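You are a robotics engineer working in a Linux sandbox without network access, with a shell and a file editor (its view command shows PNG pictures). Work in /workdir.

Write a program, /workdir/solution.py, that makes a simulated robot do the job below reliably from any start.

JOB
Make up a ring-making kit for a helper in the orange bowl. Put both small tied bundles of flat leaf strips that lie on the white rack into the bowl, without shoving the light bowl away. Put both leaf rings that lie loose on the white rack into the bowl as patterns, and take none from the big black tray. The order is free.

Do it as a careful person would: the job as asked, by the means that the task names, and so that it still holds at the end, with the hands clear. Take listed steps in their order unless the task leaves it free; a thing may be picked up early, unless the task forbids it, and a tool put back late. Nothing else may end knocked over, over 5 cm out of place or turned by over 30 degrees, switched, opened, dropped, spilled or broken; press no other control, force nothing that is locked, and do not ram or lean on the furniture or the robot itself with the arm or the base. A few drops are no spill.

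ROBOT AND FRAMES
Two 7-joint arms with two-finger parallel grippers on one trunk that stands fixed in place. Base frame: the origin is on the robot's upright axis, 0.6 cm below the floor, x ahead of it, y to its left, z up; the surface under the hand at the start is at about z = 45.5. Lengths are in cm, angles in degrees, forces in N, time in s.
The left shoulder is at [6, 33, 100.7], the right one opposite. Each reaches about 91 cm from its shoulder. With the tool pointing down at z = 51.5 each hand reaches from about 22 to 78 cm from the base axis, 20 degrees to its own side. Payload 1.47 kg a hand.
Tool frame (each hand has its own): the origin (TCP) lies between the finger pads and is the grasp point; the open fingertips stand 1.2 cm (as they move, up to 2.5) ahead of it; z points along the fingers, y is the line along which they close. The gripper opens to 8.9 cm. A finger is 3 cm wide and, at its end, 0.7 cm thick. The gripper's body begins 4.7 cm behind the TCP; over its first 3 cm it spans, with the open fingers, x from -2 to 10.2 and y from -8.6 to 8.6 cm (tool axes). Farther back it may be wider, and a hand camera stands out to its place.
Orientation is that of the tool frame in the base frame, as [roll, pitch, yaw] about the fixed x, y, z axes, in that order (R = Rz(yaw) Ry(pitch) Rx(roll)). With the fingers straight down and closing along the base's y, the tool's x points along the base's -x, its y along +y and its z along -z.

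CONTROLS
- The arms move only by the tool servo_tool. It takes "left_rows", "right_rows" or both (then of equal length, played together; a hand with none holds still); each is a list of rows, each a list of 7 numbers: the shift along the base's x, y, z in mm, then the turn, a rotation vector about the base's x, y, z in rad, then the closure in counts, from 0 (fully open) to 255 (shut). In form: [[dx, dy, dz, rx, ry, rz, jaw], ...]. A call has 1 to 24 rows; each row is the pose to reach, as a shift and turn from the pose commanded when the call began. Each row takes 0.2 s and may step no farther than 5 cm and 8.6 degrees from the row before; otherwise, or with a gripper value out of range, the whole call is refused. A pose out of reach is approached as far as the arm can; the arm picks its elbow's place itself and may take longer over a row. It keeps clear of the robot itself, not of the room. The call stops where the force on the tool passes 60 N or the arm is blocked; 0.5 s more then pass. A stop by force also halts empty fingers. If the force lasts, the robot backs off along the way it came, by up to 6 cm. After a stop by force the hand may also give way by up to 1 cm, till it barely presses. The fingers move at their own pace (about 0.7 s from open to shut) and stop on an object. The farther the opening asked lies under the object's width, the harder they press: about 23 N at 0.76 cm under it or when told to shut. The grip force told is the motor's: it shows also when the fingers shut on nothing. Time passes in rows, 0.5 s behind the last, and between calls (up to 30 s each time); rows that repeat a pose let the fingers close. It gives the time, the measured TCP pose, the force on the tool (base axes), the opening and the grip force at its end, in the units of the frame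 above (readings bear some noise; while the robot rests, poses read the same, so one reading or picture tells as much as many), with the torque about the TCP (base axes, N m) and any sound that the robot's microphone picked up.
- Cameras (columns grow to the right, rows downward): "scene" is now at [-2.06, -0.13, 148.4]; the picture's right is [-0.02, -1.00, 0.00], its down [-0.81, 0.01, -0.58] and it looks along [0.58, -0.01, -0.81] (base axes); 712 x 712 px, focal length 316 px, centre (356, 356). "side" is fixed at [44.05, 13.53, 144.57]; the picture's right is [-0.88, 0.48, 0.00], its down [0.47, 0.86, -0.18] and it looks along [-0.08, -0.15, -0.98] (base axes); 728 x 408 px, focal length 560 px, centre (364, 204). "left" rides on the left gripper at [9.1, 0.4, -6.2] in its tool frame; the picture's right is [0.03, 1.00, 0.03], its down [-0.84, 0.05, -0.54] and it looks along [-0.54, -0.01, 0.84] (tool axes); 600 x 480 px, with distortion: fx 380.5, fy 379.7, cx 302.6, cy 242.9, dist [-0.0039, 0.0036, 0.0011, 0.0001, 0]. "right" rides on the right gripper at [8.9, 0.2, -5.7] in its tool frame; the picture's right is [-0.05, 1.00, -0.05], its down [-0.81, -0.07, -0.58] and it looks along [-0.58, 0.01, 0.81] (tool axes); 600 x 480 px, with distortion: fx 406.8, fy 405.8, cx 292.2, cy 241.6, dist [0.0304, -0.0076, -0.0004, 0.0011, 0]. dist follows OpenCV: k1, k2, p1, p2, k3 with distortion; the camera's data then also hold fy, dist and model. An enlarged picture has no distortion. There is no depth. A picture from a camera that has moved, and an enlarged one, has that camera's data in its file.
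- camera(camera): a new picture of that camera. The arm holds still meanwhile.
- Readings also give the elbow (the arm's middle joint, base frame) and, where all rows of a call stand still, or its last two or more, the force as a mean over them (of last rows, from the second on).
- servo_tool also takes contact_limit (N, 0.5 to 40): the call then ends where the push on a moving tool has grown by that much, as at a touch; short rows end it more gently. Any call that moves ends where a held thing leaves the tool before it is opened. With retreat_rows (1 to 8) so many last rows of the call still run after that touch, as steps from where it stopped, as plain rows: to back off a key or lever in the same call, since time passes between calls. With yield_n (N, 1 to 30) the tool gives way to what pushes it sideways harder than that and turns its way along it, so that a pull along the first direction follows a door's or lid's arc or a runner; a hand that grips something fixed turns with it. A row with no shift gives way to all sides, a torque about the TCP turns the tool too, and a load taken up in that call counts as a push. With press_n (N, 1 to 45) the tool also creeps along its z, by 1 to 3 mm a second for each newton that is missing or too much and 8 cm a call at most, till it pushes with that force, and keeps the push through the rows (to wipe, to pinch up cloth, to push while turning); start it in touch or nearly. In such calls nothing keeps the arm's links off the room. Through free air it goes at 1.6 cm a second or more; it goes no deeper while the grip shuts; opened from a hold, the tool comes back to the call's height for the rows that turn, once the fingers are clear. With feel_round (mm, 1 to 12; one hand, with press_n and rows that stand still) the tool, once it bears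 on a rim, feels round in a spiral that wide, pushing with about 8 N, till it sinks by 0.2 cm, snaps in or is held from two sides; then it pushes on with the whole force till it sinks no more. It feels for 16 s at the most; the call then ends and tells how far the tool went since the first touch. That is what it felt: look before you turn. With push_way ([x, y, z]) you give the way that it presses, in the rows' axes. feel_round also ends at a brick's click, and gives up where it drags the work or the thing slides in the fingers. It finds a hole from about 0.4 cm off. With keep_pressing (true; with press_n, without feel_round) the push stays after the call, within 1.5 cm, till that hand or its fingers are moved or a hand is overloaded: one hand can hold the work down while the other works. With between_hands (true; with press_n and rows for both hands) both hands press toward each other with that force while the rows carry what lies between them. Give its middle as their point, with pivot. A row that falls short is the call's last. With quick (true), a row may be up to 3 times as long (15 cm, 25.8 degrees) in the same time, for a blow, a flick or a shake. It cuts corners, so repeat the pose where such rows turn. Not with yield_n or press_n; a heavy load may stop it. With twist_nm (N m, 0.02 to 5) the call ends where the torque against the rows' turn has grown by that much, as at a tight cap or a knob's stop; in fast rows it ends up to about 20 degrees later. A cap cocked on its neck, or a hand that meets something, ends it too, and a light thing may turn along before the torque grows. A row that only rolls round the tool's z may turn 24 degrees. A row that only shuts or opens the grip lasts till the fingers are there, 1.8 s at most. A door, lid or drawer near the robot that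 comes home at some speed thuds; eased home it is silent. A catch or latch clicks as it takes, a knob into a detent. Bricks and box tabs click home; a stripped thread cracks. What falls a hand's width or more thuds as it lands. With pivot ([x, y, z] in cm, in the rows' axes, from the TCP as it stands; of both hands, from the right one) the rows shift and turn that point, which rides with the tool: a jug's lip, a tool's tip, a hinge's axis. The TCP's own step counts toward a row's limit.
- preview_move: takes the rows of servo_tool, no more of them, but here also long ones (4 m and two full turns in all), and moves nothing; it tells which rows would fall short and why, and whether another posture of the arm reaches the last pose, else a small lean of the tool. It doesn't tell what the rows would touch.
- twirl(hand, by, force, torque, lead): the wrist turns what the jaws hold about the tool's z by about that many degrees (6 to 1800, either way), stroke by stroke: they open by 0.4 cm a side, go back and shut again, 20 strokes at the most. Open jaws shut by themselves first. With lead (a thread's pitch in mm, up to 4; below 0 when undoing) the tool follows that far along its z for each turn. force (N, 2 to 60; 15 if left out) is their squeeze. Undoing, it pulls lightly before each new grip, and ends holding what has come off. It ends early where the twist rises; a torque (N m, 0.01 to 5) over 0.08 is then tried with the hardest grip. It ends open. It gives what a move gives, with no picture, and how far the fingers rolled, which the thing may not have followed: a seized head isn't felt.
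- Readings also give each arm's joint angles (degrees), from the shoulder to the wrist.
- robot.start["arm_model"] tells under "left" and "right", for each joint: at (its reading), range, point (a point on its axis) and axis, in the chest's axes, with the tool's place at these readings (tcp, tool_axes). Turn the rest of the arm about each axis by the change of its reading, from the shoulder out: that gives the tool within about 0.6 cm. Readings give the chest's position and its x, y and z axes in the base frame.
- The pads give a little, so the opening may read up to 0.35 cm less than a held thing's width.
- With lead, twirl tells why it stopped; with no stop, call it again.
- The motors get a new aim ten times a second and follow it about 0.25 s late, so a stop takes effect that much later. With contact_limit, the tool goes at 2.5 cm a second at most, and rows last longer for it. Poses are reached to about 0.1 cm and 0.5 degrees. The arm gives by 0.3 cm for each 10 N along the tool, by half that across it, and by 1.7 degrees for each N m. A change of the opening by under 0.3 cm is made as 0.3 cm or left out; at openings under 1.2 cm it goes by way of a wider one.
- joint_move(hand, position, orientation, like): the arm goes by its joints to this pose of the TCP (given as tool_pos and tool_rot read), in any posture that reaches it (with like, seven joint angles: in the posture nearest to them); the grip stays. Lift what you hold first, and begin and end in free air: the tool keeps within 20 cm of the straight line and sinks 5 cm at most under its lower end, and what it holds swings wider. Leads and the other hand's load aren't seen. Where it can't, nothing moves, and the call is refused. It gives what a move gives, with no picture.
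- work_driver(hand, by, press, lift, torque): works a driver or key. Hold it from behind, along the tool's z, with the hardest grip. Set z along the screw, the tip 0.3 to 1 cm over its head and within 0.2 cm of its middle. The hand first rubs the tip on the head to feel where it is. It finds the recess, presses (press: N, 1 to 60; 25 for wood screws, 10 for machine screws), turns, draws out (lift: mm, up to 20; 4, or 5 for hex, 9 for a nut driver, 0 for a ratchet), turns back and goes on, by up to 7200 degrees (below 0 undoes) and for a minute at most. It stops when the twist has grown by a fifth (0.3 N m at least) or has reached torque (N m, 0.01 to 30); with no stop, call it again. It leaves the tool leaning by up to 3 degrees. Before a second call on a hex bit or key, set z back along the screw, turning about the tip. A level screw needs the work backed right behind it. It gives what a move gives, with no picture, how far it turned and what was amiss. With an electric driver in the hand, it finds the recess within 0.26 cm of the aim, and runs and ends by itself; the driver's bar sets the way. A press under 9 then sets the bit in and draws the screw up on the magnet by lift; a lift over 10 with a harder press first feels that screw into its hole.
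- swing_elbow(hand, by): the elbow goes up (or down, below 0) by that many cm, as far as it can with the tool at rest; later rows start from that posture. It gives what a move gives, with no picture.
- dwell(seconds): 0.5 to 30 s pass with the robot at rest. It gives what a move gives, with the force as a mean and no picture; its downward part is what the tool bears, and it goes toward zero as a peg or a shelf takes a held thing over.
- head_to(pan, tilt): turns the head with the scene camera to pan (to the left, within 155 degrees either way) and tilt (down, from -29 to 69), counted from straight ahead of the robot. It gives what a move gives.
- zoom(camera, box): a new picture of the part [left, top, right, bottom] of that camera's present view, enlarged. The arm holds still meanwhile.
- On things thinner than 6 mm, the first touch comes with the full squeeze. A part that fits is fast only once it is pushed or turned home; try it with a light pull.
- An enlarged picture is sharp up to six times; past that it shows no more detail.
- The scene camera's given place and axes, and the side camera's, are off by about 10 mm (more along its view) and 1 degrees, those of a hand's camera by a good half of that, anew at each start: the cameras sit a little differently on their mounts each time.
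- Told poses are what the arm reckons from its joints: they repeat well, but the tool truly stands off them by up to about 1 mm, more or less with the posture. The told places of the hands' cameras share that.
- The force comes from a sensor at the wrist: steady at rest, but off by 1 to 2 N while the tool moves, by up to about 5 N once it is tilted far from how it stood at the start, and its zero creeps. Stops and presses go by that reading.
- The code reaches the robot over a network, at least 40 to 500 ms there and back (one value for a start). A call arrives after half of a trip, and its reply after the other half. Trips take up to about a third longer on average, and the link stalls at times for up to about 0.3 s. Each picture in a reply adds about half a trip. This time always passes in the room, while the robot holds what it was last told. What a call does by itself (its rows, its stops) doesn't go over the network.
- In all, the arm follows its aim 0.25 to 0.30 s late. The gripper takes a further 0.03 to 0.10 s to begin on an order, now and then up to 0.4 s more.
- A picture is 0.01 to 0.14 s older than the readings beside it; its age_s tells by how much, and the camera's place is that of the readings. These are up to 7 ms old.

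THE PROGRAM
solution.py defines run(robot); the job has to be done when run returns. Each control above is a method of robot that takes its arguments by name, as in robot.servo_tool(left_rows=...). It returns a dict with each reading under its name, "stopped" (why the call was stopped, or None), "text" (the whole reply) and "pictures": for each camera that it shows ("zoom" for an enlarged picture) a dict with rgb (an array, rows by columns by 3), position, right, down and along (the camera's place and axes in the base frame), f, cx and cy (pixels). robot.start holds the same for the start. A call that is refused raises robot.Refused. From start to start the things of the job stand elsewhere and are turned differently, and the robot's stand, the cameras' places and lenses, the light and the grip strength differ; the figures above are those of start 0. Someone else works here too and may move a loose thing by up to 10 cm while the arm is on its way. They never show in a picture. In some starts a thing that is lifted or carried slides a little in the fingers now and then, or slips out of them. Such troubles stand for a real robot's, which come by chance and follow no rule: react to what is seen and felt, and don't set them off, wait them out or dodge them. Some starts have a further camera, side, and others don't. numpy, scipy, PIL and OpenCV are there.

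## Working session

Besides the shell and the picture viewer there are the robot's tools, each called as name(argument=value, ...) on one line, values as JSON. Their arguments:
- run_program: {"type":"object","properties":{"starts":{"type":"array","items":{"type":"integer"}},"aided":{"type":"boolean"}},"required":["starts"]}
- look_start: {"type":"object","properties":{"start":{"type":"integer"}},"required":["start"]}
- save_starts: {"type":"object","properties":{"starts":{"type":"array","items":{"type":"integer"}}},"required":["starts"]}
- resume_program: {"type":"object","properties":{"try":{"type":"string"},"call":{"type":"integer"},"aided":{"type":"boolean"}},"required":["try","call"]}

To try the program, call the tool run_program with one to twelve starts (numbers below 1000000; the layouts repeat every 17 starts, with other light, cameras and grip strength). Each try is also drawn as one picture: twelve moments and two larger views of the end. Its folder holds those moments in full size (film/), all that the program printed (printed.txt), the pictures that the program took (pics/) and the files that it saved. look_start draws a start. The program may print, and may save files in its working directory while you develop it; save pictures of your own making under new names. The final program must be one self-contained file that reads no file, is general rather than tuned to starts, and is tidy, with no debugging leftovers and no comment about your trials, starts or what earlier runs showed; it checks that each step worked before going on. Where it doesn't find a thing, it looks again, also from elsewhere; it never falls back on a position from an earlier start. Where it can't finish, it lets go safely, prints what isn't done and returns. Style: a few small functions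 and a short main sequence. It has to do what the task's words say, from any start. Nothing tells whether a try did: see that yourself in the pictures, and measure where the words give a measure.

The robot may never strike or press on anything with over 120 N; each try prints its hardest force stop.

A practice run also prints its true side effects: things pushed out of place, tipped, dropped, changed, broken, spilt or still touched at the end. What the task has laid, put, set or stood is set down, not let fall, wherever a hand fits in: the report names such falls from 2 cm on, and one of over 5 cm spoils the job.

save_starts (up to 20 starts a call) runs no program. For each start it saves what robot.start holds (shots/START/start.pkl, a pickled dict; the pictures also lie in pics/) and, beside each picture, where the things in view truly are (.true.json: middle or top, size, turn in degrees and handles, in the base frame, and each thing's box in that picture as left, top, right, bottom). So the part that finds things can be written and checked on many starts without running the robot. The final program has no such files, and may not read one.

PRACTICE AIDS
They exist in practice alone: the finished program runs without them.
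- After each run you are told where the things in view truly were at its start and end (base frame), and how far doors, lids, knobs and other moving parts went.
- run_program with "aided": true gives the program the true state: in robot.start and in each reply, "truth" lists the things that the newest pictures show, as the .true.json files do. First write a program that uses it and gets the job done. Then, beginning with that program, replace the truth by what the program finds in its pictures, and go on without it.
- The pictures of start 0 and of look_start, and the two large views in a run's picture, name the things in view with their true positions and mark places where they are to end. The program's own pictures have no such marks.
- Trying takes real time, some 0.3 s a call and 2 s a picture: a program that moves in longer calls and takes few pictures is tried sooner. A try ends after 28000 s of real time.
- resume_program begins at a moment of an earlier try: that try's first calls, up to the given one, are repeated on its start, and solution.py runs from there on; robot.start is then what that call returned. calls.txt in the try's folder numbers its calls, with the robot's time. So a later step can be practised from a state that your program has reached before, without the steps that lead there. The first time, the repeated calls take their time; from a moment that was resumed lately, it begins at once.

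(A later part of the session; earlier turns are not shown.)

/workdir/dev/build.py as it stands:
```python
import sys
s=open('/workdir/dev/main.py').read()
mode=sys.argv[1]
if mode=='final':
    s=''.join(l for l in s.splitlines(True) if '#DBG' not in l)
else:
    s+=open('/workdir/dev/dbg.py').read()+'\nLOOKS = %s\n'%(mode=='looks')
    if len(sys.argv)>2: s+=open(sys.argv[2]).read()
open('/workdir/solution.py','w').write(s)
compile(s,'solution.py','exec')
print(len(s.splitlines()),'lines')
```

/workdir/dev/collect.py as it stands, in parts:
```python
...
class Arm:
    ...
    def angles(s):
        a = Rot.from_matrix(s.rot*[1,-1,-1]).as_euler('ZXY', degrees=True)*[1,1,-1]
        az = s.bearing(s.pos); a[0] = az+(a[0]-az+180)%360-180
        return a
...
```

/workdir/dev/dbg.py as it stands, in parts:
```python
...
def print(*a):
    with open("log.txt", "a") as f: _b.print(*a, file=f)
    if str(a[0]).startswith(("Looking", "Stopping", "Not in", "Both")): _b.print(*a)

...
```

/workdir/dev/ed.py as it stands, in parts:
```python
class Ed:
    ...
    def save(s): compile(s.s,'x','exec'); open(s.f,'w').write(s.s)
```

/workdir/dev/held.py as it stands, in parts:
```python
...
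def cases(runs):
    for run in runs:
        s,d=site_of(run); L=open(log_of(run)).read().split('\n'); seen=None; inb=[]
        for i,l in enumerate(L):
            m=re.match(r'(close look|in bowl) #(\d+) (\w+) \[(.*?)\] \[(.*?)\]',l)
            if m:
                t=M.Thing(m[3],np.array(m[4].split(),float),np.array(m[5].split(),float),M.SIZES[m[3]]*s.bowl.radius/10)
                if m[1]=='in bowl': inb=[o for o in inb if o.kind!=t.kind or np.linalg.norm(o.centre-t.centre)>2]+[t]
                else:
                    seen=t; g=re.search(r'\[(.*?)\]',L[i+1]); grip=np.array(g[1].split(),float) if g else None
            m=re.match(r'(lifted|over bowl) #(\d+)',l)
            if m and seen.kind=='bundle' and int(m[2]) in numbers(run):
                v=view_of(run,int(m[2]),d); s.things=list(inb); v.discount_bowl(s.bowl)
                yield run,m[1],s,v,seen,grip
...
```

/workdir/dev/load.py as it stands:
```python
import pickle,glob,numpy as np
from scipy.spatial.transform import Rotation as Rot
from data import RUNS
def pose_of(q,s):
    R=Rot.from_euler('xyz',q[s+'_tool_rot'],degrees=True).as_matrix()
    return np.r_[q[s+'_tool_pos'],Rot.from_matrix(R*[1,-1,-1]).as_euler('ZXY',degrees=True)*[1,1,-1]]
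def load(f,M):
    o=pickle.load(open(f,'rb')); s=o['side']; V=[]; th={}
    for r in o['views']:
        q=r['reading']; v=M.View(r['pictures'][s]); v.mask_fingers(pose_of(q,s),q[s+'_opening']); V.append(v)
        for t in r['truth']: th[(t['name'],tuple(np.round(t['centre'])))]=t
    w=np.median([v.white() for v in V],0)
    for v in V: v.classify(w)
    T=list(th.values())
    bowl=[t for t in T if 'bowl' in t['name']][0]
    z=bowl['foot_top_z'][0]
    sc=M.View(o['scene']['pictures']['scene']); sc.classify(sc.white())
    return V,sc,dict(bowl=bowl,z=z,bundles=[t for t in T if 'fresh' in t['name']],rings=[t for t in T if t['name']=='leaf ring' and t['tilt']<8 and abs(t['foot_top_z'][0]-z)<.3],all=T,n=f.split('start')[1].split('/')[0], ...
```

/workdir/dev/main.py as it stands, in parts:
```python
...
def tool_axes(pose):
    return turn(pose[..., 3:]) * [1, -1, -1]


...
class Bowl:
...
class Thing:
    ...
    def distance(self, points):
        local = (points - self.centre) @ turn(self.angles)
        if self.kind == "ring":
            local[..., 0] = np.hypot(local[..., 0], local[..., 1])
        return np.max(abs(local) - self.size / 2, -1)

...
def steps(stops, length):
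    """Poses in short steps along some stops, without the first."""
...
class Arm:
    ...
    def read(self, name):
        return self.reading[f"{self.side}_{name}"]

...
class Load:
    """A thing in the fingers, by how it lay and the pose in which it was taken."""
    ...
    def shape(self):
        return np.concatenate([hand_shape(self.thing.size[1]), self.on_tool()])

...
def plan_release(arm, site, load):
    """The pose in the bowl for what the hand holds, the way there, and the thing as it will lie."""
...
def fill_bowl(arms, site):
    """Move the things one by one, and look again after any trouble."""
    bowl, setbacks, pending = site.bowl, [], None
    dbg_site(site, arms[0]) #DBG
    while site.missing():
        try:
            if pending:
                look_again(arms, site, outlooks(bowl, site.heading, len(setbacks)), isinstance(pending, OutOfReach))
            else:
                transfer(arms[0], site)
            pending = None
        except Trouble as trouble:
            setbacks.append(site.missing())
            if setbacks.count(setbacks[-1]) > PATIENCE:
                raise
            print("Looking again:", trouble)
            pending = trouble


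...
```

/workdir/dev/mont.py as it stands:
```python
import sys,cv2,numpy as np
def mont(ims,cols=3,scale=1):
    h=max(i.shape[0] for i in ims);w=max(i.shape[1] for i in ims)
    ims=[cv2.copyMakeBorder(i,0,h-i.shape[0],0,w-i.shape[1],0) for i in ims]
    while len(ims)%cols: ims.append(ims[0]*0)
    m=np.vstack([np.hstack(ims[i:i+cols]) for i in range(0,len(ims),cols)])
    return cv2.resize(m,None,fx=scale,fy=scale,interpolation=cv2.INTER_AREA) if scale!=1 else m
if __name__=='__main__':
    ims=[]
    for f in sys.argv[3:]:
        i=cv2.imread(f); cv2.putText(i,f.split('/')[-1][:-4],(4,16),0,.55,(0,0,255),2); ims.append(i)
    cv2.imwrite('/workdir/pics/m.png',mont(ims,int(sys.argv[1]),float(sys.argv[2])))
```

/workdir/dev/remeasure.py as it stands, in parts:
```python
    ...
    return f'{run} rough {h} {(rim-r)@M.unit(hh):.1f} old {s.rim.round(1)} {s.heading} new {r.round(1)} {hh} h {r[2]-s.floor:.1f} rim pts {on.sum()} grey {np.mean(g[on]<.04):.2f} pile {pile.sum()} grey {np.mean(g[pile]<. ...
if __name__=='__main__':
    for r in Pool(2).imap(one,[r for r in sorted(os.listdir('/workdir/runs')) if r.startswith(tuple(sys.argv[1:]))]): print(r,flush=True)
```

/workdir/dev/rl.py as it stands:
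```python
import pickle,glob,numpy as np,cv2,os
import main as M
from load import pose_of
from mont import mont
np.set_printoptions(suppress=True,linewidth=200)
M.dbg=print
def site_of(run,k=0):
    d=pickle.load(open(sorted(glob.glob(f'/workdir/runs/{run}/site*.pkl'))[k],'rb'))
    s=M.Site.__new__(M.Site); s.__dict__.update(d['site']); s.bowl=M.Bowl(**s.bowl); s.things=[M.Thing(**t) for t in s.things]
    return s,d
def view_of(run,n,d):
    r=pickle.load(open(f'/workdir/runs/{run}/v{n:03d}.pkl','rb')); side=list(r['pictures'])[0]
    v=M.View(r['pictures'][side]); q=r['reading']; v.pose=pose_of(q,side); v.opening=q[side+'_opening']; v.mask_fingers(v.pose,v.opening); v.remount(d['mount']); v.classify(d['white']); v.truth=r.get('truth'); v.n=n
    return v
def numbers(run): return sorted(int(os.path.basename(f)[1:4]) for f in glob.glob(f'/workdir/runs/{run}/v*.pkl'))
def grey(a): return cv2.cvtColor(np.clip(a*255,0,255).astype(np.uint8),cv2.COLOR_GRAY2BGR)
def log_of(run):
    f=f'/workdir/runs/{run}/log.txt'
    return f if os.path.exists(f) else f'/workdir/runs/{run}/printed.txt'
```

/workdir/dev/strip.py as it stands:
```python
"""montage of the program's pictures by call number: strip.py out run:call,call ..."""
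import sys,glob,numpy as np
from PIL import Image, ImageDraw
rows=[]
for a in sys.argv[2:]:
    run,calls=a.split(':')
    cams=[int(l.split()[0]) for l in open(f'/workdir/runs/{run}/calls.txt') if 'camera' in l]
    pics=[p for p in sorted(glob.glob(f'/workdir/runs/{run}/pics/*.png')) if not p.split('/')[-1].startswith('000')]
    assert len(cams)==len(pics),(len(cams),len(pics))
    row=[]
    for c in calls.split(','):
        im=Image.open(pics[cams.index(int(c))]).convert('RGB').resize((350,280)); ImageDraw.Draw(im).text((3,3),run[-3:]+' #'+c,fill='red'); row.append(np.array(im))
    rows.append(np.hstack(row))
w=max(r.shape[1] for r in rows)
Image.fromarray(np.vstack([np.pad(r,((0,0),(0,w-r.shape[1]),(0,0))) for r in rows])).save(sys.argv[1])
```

View /workdir/runs/059_start120/film.png

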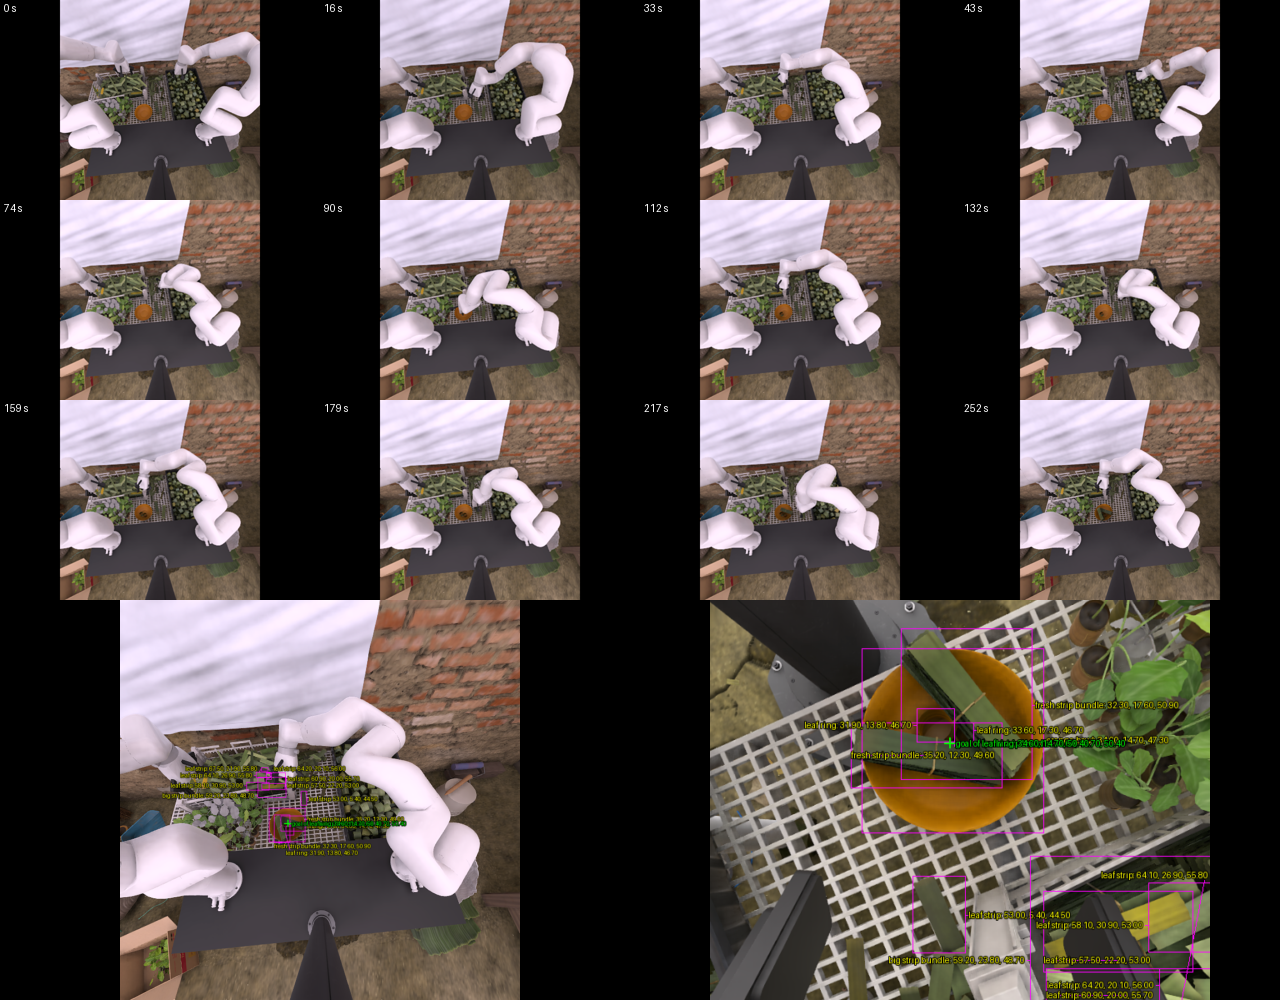

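```bash
cd /workdir; cat > dev/lastpics.py <<'E'
"""montage of the last program picture of each run with a prefix"""
import sys,glob,numpy as np
from PIL import Image, ImageDraw
ims=[]
for d in sorted(r for a in sys.argv[2:] for r in glob.glob(f'/workdir/runs/{a}*')):
    p=sorted(glob.glob(d+'/pics/*.png'))[-1]
    im=Image.open(p).convert('RGB').crop((110,50,490,430)).resize((260,260)); ImageDraw.Draw(im).text((3,3),d[-3:],fill='red'); ims.append(np.array(im))
while len(ims)%4: ims.append(ims[0]*0)
Image.fromarray(np.vstack([np.hstack(ims[i:i+4]) for i in range(0,len(ims),4)])).save(sys.argv[1])
E
python3 dev/lastpics.py /tmp/last059.png 059
```

```text
(no output)
```

View /tmp/last059.png

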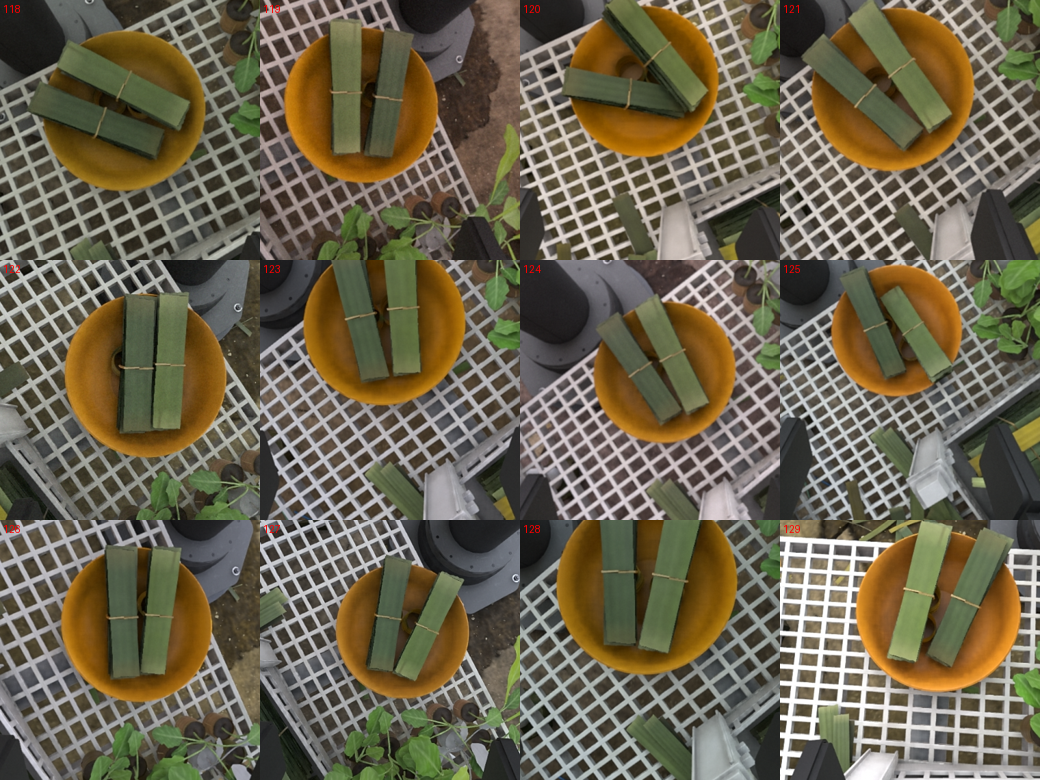

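```bash
cd /workdir; grep camera runs/059_start120/calls.txt | tail -12 | tr '\n' ' '; c=$(grep camera runs/059_start120/calls.txt | awk '{print $1}' | tail -10); set -- $c; python3 dev/strip.py /tmp/s.png 059_start120:$1,$2,$3 059_start120:$7,$8,$9; python3 dev/build.py looks
```

```text
112 175.0 s camera 119 183.6 s camera 123 191.2 s camera 131 205.0 s camera 134 208.3 s camera 138 214.2 s camera 141 219.0 s camera 144 222.4 s camera 151 231.2 s camera 155 237.2 s camera 163 247.9 s camera 166 251.8 s camera 1250 lines
```

View /tmp/s.png

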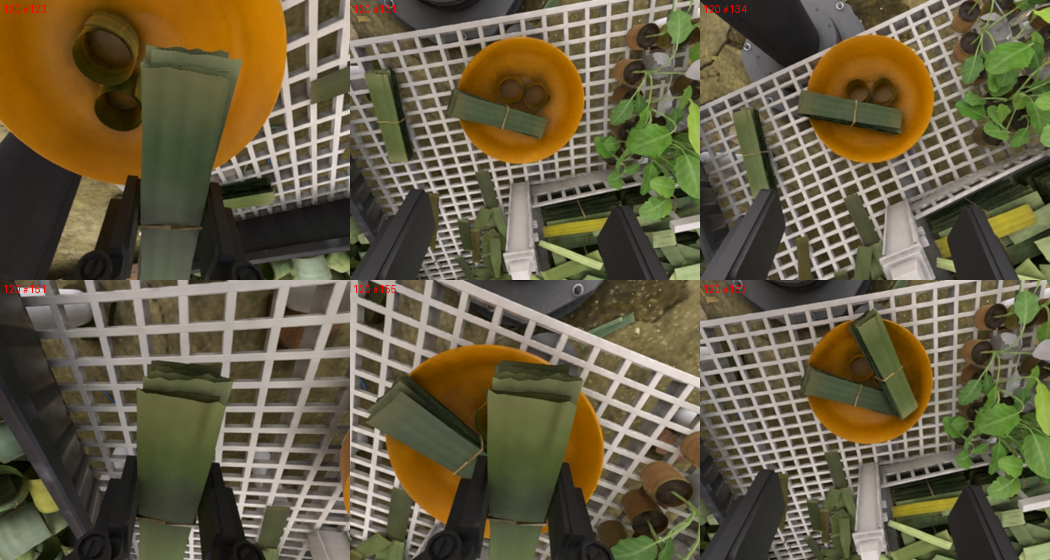

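run_program(starts=[120,117], aided=true)

```text
start 120: the program ran to its end; ended at 268 s after 180 calls; force stops 0; side effects: none; picture: runs/060_start120/film.png
truly, at the start (base frame, cm): fresh strip bundle middle [34.7, -7.4, 45.5], turned -10.0 degrees; orange bowl middle [34.5, 14.7, 47.3], turned -70.0 degrees; fresh strip bundle middle [40.8, 0.2, 45.5], turned 7.0 degrees; leaf ring middle [50.6, -7.2, 46.1], turned -87.0 degrees; leaf ring middle [64.6, -7.3, 46.1], turned -89.0 degrees; leaf strip middle [64.1, 26.9, 55.8], turned -83.0 degrees; leaf strip middle [60.9, 20.0, 55.7], turned -119.0 degrees; leaf strip middle [64.2, 20.1, 56.0], turned -68.0 degrees; leaf strip middle [64.3, 30.3, 56.1], turned -110.0 degrees; leaf ring middle [66.1, -28.0, 53.0], turned 85.0 degrees; leaf strip middle [64.0, 28.5, 55.6], turned -66.0 degrees; leaf strip middle [69.9, 28.4, 57.3], turned -119.0 degrees; leaf strip middle [70.7, 23.3, 57.1], turned -118.0 degrees; leaf strip middle [67.5, 21.9, 55.8], turned -101.0 degrees; leaf ring middle [53.6, -34.3, 52.6], turned -5.0 degrees; leaf strip middle [60.5, 32.7, 55.3], turned -85.0 degrees
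truly, at the end (base frame, cm): fresh strip bundle middle [35.3, 21.0, 50.6], turned 9.0 degrees; orange bowl middle [34.4, 17.6, 47.3], turned -61.0 degrees; fresh strip bundle middle [35.8, 15.0, 49.6], turned -100.0 degrees; leaf ring middle [32.3, 15.8, 46.7], turned -76.0 degrees; leaf ring middle [32.6, 19.6, 46.7], turned -30.0 degrees; leaf strip middle [60.9, 20.0, 55.7], turned -119.0 degrees; leaf strip middle [57.5, 22.2, 53.0], turned -87.0 degrees; leaf strip middle [64.2, 20.1, 56.0], turned -68.0 degrees; leaf strip middle [66.5, 18.9, 55.2], turned -168.0 degrees; leaf strip middle [64.1, 26.9, 55.8], turned -83.0 degrees; leaf strip middle [58.1, 30.9, 53.0], turned -80.0 degrees; leaf strip middle [67.5, 21.9, 55.8], turned -101.0 degrees; leaf strip middle [64.0, 28.5, 55.6], turned -66.0 degrees; leaf strip middle [68.7, 18.2, 56.0], turned -127.0 degrees; big strip bundle middle [59.2, 23.8, 48.7], turned -85.0 degrees; leaf strip middle [69.5, 15.3, 56.3], turned -138.0 degrees
Both rings and both bundles are in the bowl.

start 117: the program ran to its end; ended at 269 s after 174 calls; force stops 0; side effects: fresh strip bundle was let fall 2 cm into its place; picture: runs/060_start117/film.png
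truly, at the start (base frame, cm): fresh strip bundle middle [36.8, -14.4, 46.1], turned -16.0 degrees; orange bowl middle [40.3, 7.0, 47.9], turned -80.0 degrees; fresh strip bundle middle [37.0, -6.4, 46.1], turned 1.0 degrees; leaf ring middle [53.0, -15.5, 46.6], turned -93.0 degrees; leaf ring middle [67.3, -18.3, 46.6], turned -96.0 degrees; leaf ring middle [39.9, -35.2, 53.6], turned -1.0 degrees; leaf ring middle [45.2, -42.4, 52.6], turned 163.0 degrees; leaf ring middle [37.4, -42.2, 54.5], turned -167.0 degrees; leaf ring middle [45.6, -30.4, 52.2], turned 166.0 degrees; leaf ring middle [53.0, -43.4, 53.0], turned -13.0 degrees; leaf ring middle [49.0, -33.5, 50.4], turned 35.0 degrees; leaf ring middle [52.3, -39.2, 50.7], turned 115.0 degrees; leaf ring middle [43.3, -32.9, 50.1], turned 16.0 degrees; leaf ring middle [40.5, -30.3, 51.2], turned 59.0 degrees; leaf ring middle [41.6, -38.7, 50.2], turned 3.0 degrees; leaf ring middle [53.7, -34.7, 50.5], turned -163.0 degrees
truly, at the end (base frame, cm): fresh strip bundle middle [39.0, 9.3, 50.9], turned 2.0 degrees; orange bowl middle [40.4, 6.8, 47.9], turned -80.0 degrees; fresh strip bundle middle [38.6, 4.6, 50.5], turned 10.0 degrees; leaf ring middle [37.5, 6.4, 47.2], turned -75.0 degrees; leaf ring middle [40.2, 9.2, 47.2], turned -57.0 degrees; leaf strip middle [66.8, 8.0, 56.4], turned -127.0 degrees; leaf strip middle [63.6, 10.8, 53.7], turned -95.0 degrees; leaf strip middle [70.2, 7.7, 56.8], turned -75.0 degrees; leaf strip middle [72.3, 6.2, 56.0], turned -175.0 degrees; leaf strip middle [74.4, 5.2, 56.8], turned -135.0 degrees; leaf strip middle [74.8, 2.0, 57.1], turned -145.0 degrees; leaf strip middle [71.1, 14.9, 56.6], turned -90.0 degrees; leaf strip middle [74.0, 6.7, 56.2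], turned -81.0 degrees; leaf strip middle [73.8, 9.1, 56.6], turned -109.0 degrees; big strip bundle middle [65.5, 12.2, 49.3], turned -93.0 degrees; leaf strip middle [57.5, -4.3, 45.0], turned -5.0 degrees
Both rings and both bundles are in the bowl.
```

```bash
cd /workdir; grep -n "bowl now\|release\|^plan\|lowered\|over bowl\|in bowl\|hold\|stopped" runs/060_start120/log.txt | cut -c1-330 | tail -42
```

```text
74:bowl now None
83:plan [31.9 12.6 49.  42.4  0.   0.1] cost 1.19 strain 0.12 twist -18.0
85:release [-2.54 -2.07 -3.06] [-18.   0.   0.] toward 159.0 clear [1.12]
87:bowl now [34.26 14.59 50.16]
88:over bowl #92 tcp [31.95 12.58 56.17] | bowl [34.5, 14.7, 47.3] yaw -70.0 tilt 0 z [44.2, 50.4] | ring [32.1, 12.7, 54.8] yaw -87.0 tilt 3 z [52.9, 56.6] | ring [33.8, 16.8, 46.7] yaw -50.0 tilt 0 z [44.9, 48.4]
92:lowered #96 tcp [31.66 12.53 48.91] | bowl [34.5, 14.7, 47.3] yaw -70.0 tilt 0 z [44.2, 50.4] | ring [31.8, 12.7, 47.5] yaw -87.0 tilt 3 z [45.6, 49.4] | ring [33.8, 16.8, 46.7] yaw -50.0 tilt 0 z [44.9, 48.4]
98:bowl now [34.5  14.69 50.16]
99:in bowl #105 ring [32.84 13.24 47.1 ] [-58.   0.   0.] score 0.84 err [0.04 0.04 0.4 ] yaw -91.0 tilt 0
100:in bowl #105 ring [33.84 16.83 47.07] [68.  0.  0.] score 0.87 err [ 0.04 -0.07  0.37] yaw -48.0 tilt 0
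101:plan [ 41.    0.1  47.4 186.8  -3.    6. ] cost 0.38 strain 0.17 twist 143.0
105:bowl now [34.48 14.69 50.16]
108:bowl now [34.11 14.12 50.16]
111:bowl now None
119:   hold 0.84 [ 0.1 -0.2 -0.2] [-2.  0.  2.]
121:plan [36.4 11.9 52.4 74.5 -2.9 -8. ] cost 3.77 strain 0.0 twist 19.0
123:release [ 2.34 -2.55 -0.21] [254.   0.  14.] toward 159.0 clear [1.5]
125:bowl now [34.47 14.63 50.16]
126:over bowl #126 tcp [36.45 11.82 58.26] | bowl [34.5, 14.7, 47.3] yaw -70.0 tilt 0 z [44.2, 50.4] | ndle [36.4, 11.3, 56.5] yaw -106.0 tilt 14 z [53.3, 59.8] | ring [32.8, 13.2, 46.7] yaw -91.0 tilt 0 z [44.9, 48.4] | ring [33.8, 16.9, 46.7] yaw -48.0 tilt 0 z [44.9, 48.4]
128:   hold 0.86 [-0.2 -0.1 -0.5] [-3.  0.  3.]
131:lowered #130 tcp [36.72 12.36 52.42] | bowl [34.5, 14.7, 47.3] yaw -70.0 tilt 0 z [44.2, 50.4] | ndle [36.7, 11.8, 50.7] yaw -106.0 tilt 14 z [47.5, 53.9] | ring [32.8, 13.2, 46.7] yaw -91.0 tilt 0 z [44.9, 48.4] | ring [33.8, 16.9, 46.7] yaw -48.0 tilt 0 z [44.9, 48.4]
137:bowl now [34.5  14.73 50.16]
138:in bowl #139 bundle [36.24 11.77 49.6 ] [255.   0.  20.] score 0.90 err [-0.06 -0.13 -0.1 ] yaw -106.0 tilt 25
139:plan [ 34.7  -7.2  47.4 171.2   6.    0. ] cost 0.41 strain 0.06 twist 129.0
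143:bowl now [34.5  14.73 50.16]
146:bowl now None
149:bowl now None
157:   hold 0.89 [ 0.1 -0.  -0.2] [ 1.  0. -3.]
159:plan [  35.4   17.7   53.6 -177.1    6.2  -13.7] cost 4.17 strain 0.03 twist 123.0
161:release [1.46 2.86 0.96] [184.   0. -14.] toward 159.0 clear [1.76]
163:bowl now None
165:bowl now [34.41 17.56 50.16]
166:over bowl #163 tcp [31.34 19.17 74.33] | ndle [32.1, 19.0, 72.5] yaw 4.0 tilt 14 z [69.2, 75.8] | bowl [34.4, 17.6, 47.3] yaw -61.0 tilt 0 z [44.2, 50.4] | ring [32.3, 15.7, 46.7] yaw -76.0 tilt 0 z [44.9, 48.4] | ring [32.6, 19.6, 46.7] yaw -32.0 tilt 0 z [44.9, 48.4]
168:   hold 0.72 [-0.   0.1 -0.4] [ 2.  0. -2.]
169:plan [  34.9   21.2   53.5 -165.6    6.2  -14.3] cost 4.77 strain 0.08 twist 132.0
171:release [1.04 3.56 0.83] [196.   0. -14.] toward 161.0 clear [1.62]
173:bowl now [34.41 17.56 50.16]
174:over bowl #167 tcp [34.88 21.17 58.41] | ndle [35.6, 21.1, 56.6] yaw 16.0 tilt 15 z [53.3, 59.9] | bowl [34.4, 17.6, 47.3] yaw -61.0 tilt 0 z [44.2, 50.4] | ring [32.6, 19.6, 46.7] yaw -32.0 tilt 0 z [44.9, 48.4]
176:   hold 0.88 [-0.1 -0.1  0.1] [ 0.  0. -9.]
179:lowered #171 tcp [34.85 21.16 53.58] | ndle [35.6, 21.2, 51.8] yaw 16.0 tilt 15 z [48.4, 55.1] | bowl [34.4, 17.6, 47.3] yaw -61.0 tilt 0 z [44.2, 50.4] | ring [32.6, 19.6, 46.7] yaw -32.0 tilt 0 z [44.9, 48.4]
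185:bowl now [34.38 17.6  50.16]
186:in bowl #180 bundle [35.27 20.9  50.75] [190.   0. -10.] score 0.94 err [-0.03 -0.1   0.15] yaw 9.0 tilt 10
187:in bowl #180 bundle [35.81 14.63 49.09] [260.   0.  27.] score 0.93 err [ 0.01 -0.37 -0.51] yaw -100.0 tilt 25
```

```bash
cd /workdir; grep -n "release\|^plan\|lowered\|in bowl\|hold\|stopped" runs/060_start117/log.txt | cut -c1-400 | tail -18; cd dev; python3 falls.py 060 037 04
```

```text
89:lowered #97 tcp [37.48  5.46 49.38] | bowl [40.3, 7.0, 47.9] yaw -80.0 tilt 0 z [44.8, 51.1] | ring [37.7, 5.6, 48.0] yaw -88.0 tilt 4 z [46.1, 49.9] | ring [40.2, 9.0, 47.2] yaw -54.0 tilt 0 z [45.5, 48.9]
96:in bowl #106 ring [38.    5.97 47.58] [10.  0.  0.] score 0.85 err [0.1  0.07 0.38] yaw -81.0 tilt 0
97:in bowl #106 ring [40.16  9.06 47.55] [58.  0.  0.] score 0.88 err [-0.04 -0.04  0.35] yaw -55.0 tilt 0
98:plan [ 32.9  -6.6  47.9 181.1  -6.    0. ] cost 2.05 strain 0.2 twist 137.0
116:   hold 0.85 [-0.2 -0.1 -0.1] [ 1.  0. -6.]
118:plan [  35.5    3.6   54.3 -176.9   -5.6   14. ] cost 2.81 strain 0.07 twist 132.0
120:release [-1.45 -2.91 -0.11] [364.   0. -14.] toward 149.0 clear [1.81]
125:   hold 0.92 [-0.  -0.1 -0.2] [ 0.  0. -4.]
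128:lowered #131 tcp [35.41  3.67 54.32] | bowl [40.3, 7.0, 47.9] yaw -80.0 tilt 0 z [44.8, 51.1] | ndle [39.0, 4.1, 51.7] yaw 4.0 tilt 15 z [48.2, 55.2] | ring [37.9, 5.9, 47.2] yaw -81.0 tilt 0 z [45.5, 48.9]
135:in bowl #140 bundle [38.49  4.69 50.76] [373.   0. -22.] score 0.92 err [-0.11 -0.01  0.26] yaw 13.0 tilt 20
136:plan [ 36.5 -14.1  48.  164.5   6.   -6. ] cost 0.46 strain 0.09 twist 133.0
154:   hold 0.89 [-0.  -0.1  0.3] [-1.  0. -3.]
156:plan [ 39.3   9.9  55.1 175.9   5.7   8.2] cost 5.63 strain 0.03 twist 124.0
158:release [-1.38  2.94  1.5 ] [174.   0.  14.] toward 149.0 clear [1.3]
163:   hold 0.9 [ 0.1 -0.1  0.1] [-1.  0. -0.]
166:lowered #165 tcp [39.27  9.84 55.19] | ndle [39.2, 9.7, 53.4] yaw -6.0 tilt 15 z [49.9, 56.9] | bowl [40.4, 6.8, 47.9] yaw -80.0 tilt 0 z [44.8, 51.1] | ndle [38.6, 4.8, 50.5] yaw 13.0 tilt 20 z [46.4, 54.7] | ring [37.5, 6.5, 47.2] yaw -74.0 tilt 0 z [45.5, 48.9] | ring [40.3, 9.3, 47.2] yaw -55.0 tilt 0 z [45.5, 48.9]
173:in bowl #174 bundle [38.85  9.18 51.25] [183.   0.  12.] score 0.93 err [-0.15 -0.12  0.35] yaw 2.0 tilt 12
174:in bowl #174 bundle [38.39  4.57 50.7 ] [370.   0. -20.] score 0.91 err [-0.21 -0.03  0.2 ] yaw 10.0 tilt 20
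start106 r 0.8 | r 0.8 | n 0.3 (bowl tilt 6, 0.2 cm, -2 deg) | n 0.6
start108 r 0.5 | r 0.6 | n 0.9 (bowl tilt 0, 0.1 cm, 0 deg) | n 1.2 (bowl tilt 0, 0.1 cm, 0 deg)
start110 r 0.9 | r 0.8 | n 0.6 (bowl tilt 0, 0.2 cm, 1 deg) | n 0.8 (bowl tilt 0, 0.1 cm, 0 deg)
start19 r 0.6 | r 0.5 | n 0.8 | n 1.0
start26 r 0.8 | r 0.7 | n 0.9 | n 1.4
start41 r 0.9 | r 0.0
start42 r 1.0 | r 0.8 | n 0.8 (bowl tilt 0, 0.1 cm, 0 deg) | n 0.9
start43 r 0.1 (bowl tilt 0, 0.1 cm, -1 deg) | r 1.0 | n 0.9 | n 0.4
start41 
start41 r 0.7 | n 0.7 (bowl tilt 0, 0.2 cm, 0 deg) | n 1.7
start44 r 1.2 | r 0.4 (bowl tilt 0, 0.1 cm, 0 deg) | n 1.7 (bowl tilt 0, 0.1 cm, 0 deg)
start45 r 0.7 | r 0.8 | n 1.5 (bowl tilt 0, 0.1 cm, 0 deg) | n 1.2 (bowl tilt 0, 0.1 cm, 0 deg)
start46 r 0.9 | n 0.0 | n 1.4 (bowl tilt 0, 0.2 cm, 1 deg)
start47 r 0.9 | r 0.6 | n 0.7 (bowl tilt 0, 0.1 cm, 1 deg) | n 0.0 | n 1.4
start48 r 0.5 | r 0.7 | n 0.8
start49 r 0.8 | r 0.7 | n 1.0 | n 1.9
start48 
start47 
start49 
start112 
start113 
start114 
start115 
start116 
start117 
start117 r 0.8 | r 0.8 | n 1.2 (bowl tilt 0, 0.2 cm, 0 deg) | n 2.5
start120 r 0.8 | r 0.8 | n 1.0 | n 1.2
```

```bash
cd /workdir; sed -n 139,172p runs/060_start120/log.txt | cut -c1-250; ls runs/060_start120/*.pkl | tail -16 | tr '\n' ' '; cat dev/rl.py
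```

```text
plan [ 34.7  -7.2  47.4 171.2   6.    0. ] cost 0.41 strain 0.06 twist 129.0
preview every row is in reach
grip clearance [1.26 2.24 3.22 4.01] opening 4.98 shift 0.0
  #141 t216 r [ 34.9  -5.9  60.3 171.2   6.    0. ] err 0.05 [  63   44  -13  132   29   12 -146] F [-0.4, 0.3, 0.4] open 4.99 0.0 
bowl now [34.5  14.73 50.16]
close look #143 bundle [34.44 -7.32 45.44] [171.   0.   0.] score 0.94 err [-0.26  0.08 -0.06] yaw -10.0 tilt 0
  #144 t222 r [ 34.6  -6.4  53.9 171.2   6.    0. ] err 0.12 [  56   55   -6  126   29    5 -148] F [-0.3, 0.3, 0.4] open 4.99 0.1 
bowl now None
close look #146 bundle [34.49 -7.35 45.44] [171.   0.   0.] score 0.94 err [-0.21  0.05 -0.06] yaw -10.0 tilt 0
  #147 t226 r [ 34.6  -6.8  50.6 171.2   6.    0. ] err 0.09 [  55   61   -4  122   32    2 -150] F [0.1, 0.2, 0.4] open 4.99 0.0 
bowl now None
close look #149 bundle [34.46 -7.38 45.44] [171.   0.   0.] score 0.93 err [-0.24  0.02 -0.06] yaw -10.0 tilt 0
  #150 t229 r [ 34.5  -7.2  47.4 171.2   6.    0. ] err 0.06 [  54   67   -4  118   31    0 -150] F [-0.2, 0.1, 0.3] open 4.99 0.1 
  #151 t230 r [ 34.4  -7.2  47.4 171.2   6.3   0.1] err 0.05 [  54   67   -4  118   31    0 -150] F [-1.0, -0.5, 3.4] open 3.47 27.3 
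  #152 t231 r [ 34.4  -7.2  47.5 171.2   6.3   0.1] err 0.01 [  54   67   -3  118   31    0 -150] F [-0.9, -0.5, 3.8] open 3.47 27.2 
  #153 t232 r [ 34.4  -7.2  47.5 171.2   6.3   0.1] err 0.01 [  54   67   -3  118   31    0 -150] F [-1.2, -0.4, 3.5] open 3.47 27.2 
  #154 t234 r [ 34.6  -6.3  56.  171.2   6.3   0.1] err 0.06 [  60   52   -9  128   32    8 -149] F [-0.1, 0.3, 0.0] open 3.47 27.4 
   in hand 0.83
   hold 0.89 [ 0.1 -0.  -0.2] [ 1.  0. -3.]
lifted #156 tcp [34.65 -6.25 55.87] | ndle [34.9, -6.5, 53.9] yaw -9.0 tilt 1 z [52.6, 55.3]
plan [  35.4   17.7   53.6 -177.1    6.2  -13.7] cost 4.17 strain 0.03 twist 123.0
preview every row is in reach
release [1.46 2.86 0.96] [184.   0. -14.] toward 159.0 clear [1.76]
  #158 t240 r [ 35.4  17.7  58.3 182.9   6.2 -13.7] err 0.10 [  87   67  -26   91   19   27 -125] F [-0.6, 0.0, 0.0] open 3.39 25.3 
bowl now None
  #161 t244 r [ 31.3  19.2  74.4 182.9   6.  -13.9] err 0.09 [  99   46  -35  102   14   40 -122] F [-0.2, 0.2, -0.2] open 3.39 24.6 
bowl now [34.41 17.56 50.16]
over bowl #163 tcp [31.34 19.17 74.33] | ndle [32.1, 19.0, 72.5] yaw 4.0 tilt 14 z [69.2, 75.8] | bowl [34.4, 17.6, 47.3] yaw -61.0 tilt 0 z [44.2, 50.4] | ring [32.3, 15.7, 46.7] yaw -76.0 tilt 0 z [44.9, 48.4] | ring [32.6, 19.6, 46.7] yaw -32.0 ti
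   in hand 0.9
   hold 0.72 [-0.   0.1 -0.4] [ 2.  0. -2.]
plan [  34.9   21.2   53.5 -165.6    6.2  -14.3] cost 4.77 strain 0.08 twist 132.0
preview every row is in reach
release [1.04 3.56 0.83] [196.   0. -14.] toward 161.0 clear [1.62]
  #165 t250 r [ 34.9  21.2  58.4 194.4   6.2 -14.3] err 0.01 [  86   69  -24   86   16   27 -132] F [-0.3, 0.1, -0.2] open 3.39 25.5 
runs/060_start120/v115.pkl runs/060_start120/v122.pkl runs/060_start120/v126.pkl runs/060_start120/v130.pkl runs/060_start120/v136.pkl runs/060_start120/v139.pkl runs/060_start120/v143.pkl runs/060_start120/v146.pkl runs/060_start120/v149.pkl runs/060_start120/v156.pkl runs/060_start120/v160.pkl runs/060_start120/v163.pkl runs/060_start120/v167.pkl runs/060_start120/v171.pkl runs/060_start120/v177.pkl runs/060_start120/v180.pkl import pickle,glob,numpy as np,cv2,os
import main as M
from load import pose_of
from mont import mont
np.set_printoptions(suppress=True,linewidth=200)
M.dbg=print
def site_of(run,k=0):
    d=pickle.load(open(sorted(glob.glob(f'/workdir/runs/{run}/site*.pkl'))[k],'rb'))
    s=M.Site.__new__(M.Site); s.__dict__.update(d['site']); s.bowl=M.Bowl(**s.bowl); s.things=[M.Thing(**t) for t in s.things]
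    return s,d
def view_of(run,n,d):
    r=pickle.load(open(f'/workdir/runs/{run}/v{n:03d}.pkl','rb')); side=list(r['pictures'])[0]
    v=M.View(r['pictures'][side]); q=r['reading']; v.pose=pose_of(q,side); v.opening=q[side+'_opening']; v.mask_fingers(v.pose,v.opening); v.remount(d['mount']); v.classify(d['white']); v.truth=r.get('truth'); v.n=n
    return v
def numbers(run): return sorted(int(os.path.basename(f)[1:4]) for f in glob.glob(f'/workdir/runs/{run}/v*.pkl'))
def grey(a): return cv2.cvtColor(np.clip(a*255,0,255).astype(np.uint8),cv2.COLOR_GRAY2BGR)
def log_of(run):
    f=f'/workdir/runs/{run}/log.txt'
    return f if os.path.exists(f) else f'/workdir/runs/{run}/printed.txt'
```

```bash
cd /workdir/dev; cat stub.py | head -30; cat > replan.py <<'E'
"""Replay bundle release plans offline from logs."""
from rl import *; import re,sys,time
M.dbg=lambda *a:None
num=lambda s:np.array(s.replace(',',' ').split(),float)
class A(M.Arm):
    def __init__(s,side,pose):
        s.side=side; s.sign=1 if side=='left' else -1; s.shoulder=np.array([6,33.*s.sign,100.7]); s.tried=[]; s._p=pose
    pose=property(lambda s:s._p)
    def can_go(s,stops): return True
def cases(prefixes):
    for run in sorted(os.path.basename(r) for a in prefixes for r in glob.glob(f'/workdir/runs/{a}*')):
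        L=open(log_of(run)).read()
        if 'Looking again' in L or 'Both rings' not in L or not glob.glob(f'/workdir/runs/{run}/site*.pkl'): continue
        site,d=site_of(run); sizes={t.kind:t.size for t in site.things}; inb=[]; poses=[]
        for l in L.splitlines():
            m=re.match(r'(close look|in bowl) #(\d+) (\w+) \[(.*?)\] \[(.*?)\]',l)
            if m:
                t=M.Thing(m[3],num(m[4]),num(m[5]),sizes[m[3]]); t.n=int(m[2])
                if m[1]=='in bowl': inb=[o for o in inb if o.kind!=t.kind or o.n==t.n or np.linalg.norm(o.centre-t.centre)>2]+[t]
                else: seen=t
            m=re.match(r'bowl now \[(.*?)\]',l)
            if m: site.bowl=M.Bowl(num(m[1]),site.bowl.radius)
            m=re.match(r'  #\d+ t\d+ \w \[(.*?)\]',l)
            if m: poses.append(num(m[1]))
            if l.startswith('lifted') and seen.kind=='bundle':
                site.things=list(inb); yield run,site,A(d['side'],poses[-1]),M.Load(seen,poses[-2])
if __name__=='__main__':
    for run,site,arm,load in cases(sys.argv[1:]):
        t0=time.time(); pose,stops,slot=M.plan_release(arm,site,load)
        path=M.steps(np.array(stops),0.3); pts=path[:,None,:3]+load.shape()@M.tool_axes(path).transpose(0,2,1)
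        nb=[t for t in site.things if t.kind=='bundle']
        print(run,len(nb),(slot.centre-site.bowl.top).round(1),slot.angles.round(),'gap on the way %.1f'%(nb[0].distance(pts).min() if nb else 9),'%.1fs'%(time.time()-t0))
E
python3 replan.py 060 037 022 023 | tee /tmp/a.txt | grep " 1 \["
```

```text
def run(robot):
    s = robot.start
    print({k: s[k] for k in s if k.startswith("right_") and k.split("_")[1] in ("opening", "grip", "tool", "wrist")}, s.get("stopped"))
022_start18 1 [-1.1  3.   1. ] [169.   0.  14.] gap on the way 2.0 0.9s
023_start19 1 [-1.3  3.5  0.4] [169.   0.  14.] gap on the way 2.7 1.0s
023_start26 1 [-3.1 -0.9  0.1] [137.   0.  14.] gap on the way 4.1 0.8s
023_start34 1 [-3.3  0.1 -0. ] [ 57.   0. -14.] gap on the way 0.3 0.8s
023_start38 1 [-1.5  2.7  0.3] [178.   0.  14.] gap on the way 2.8 0.8s
023_start40 1 [-0.5  3.1 -0.1] [337.   0. -14.] gap on the way 1.3 0.8s
037_start106 1 [-1.   3.   0.1] [168.   0.  14.] gap on the way 2.6 0.8s
037_start108 1 [-1.5  2.7  0.1] [357.   0. -14.] gap on the way 1.0 0.8s
037_start19 1 [-0.8  3.2  0.2] [164.   0.  14.] gap on the way 2.7 0.8s
037_start26 1 [-2.7  1.8  0.6] [87.  0. 14.] gap on the way 0.2 0.8s
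037_start42 1 [ 1.1 -3.1  0.2] [ 51.   0. -14.] gap on the way 3.4 0.9s
037_start43 1 [-2.8 -2.1  0.7] [-203.    0.   14.] gap on the way 3.9 0.8s
060_start117 1 [-1.4  2.9  1.5] [174.   0.  14.] gap on the way 0.4 0.8s
060_start120 1 [1.5 2.9 1. ] [184.   0. -14.] gap on the way 0.3 0.9s
```

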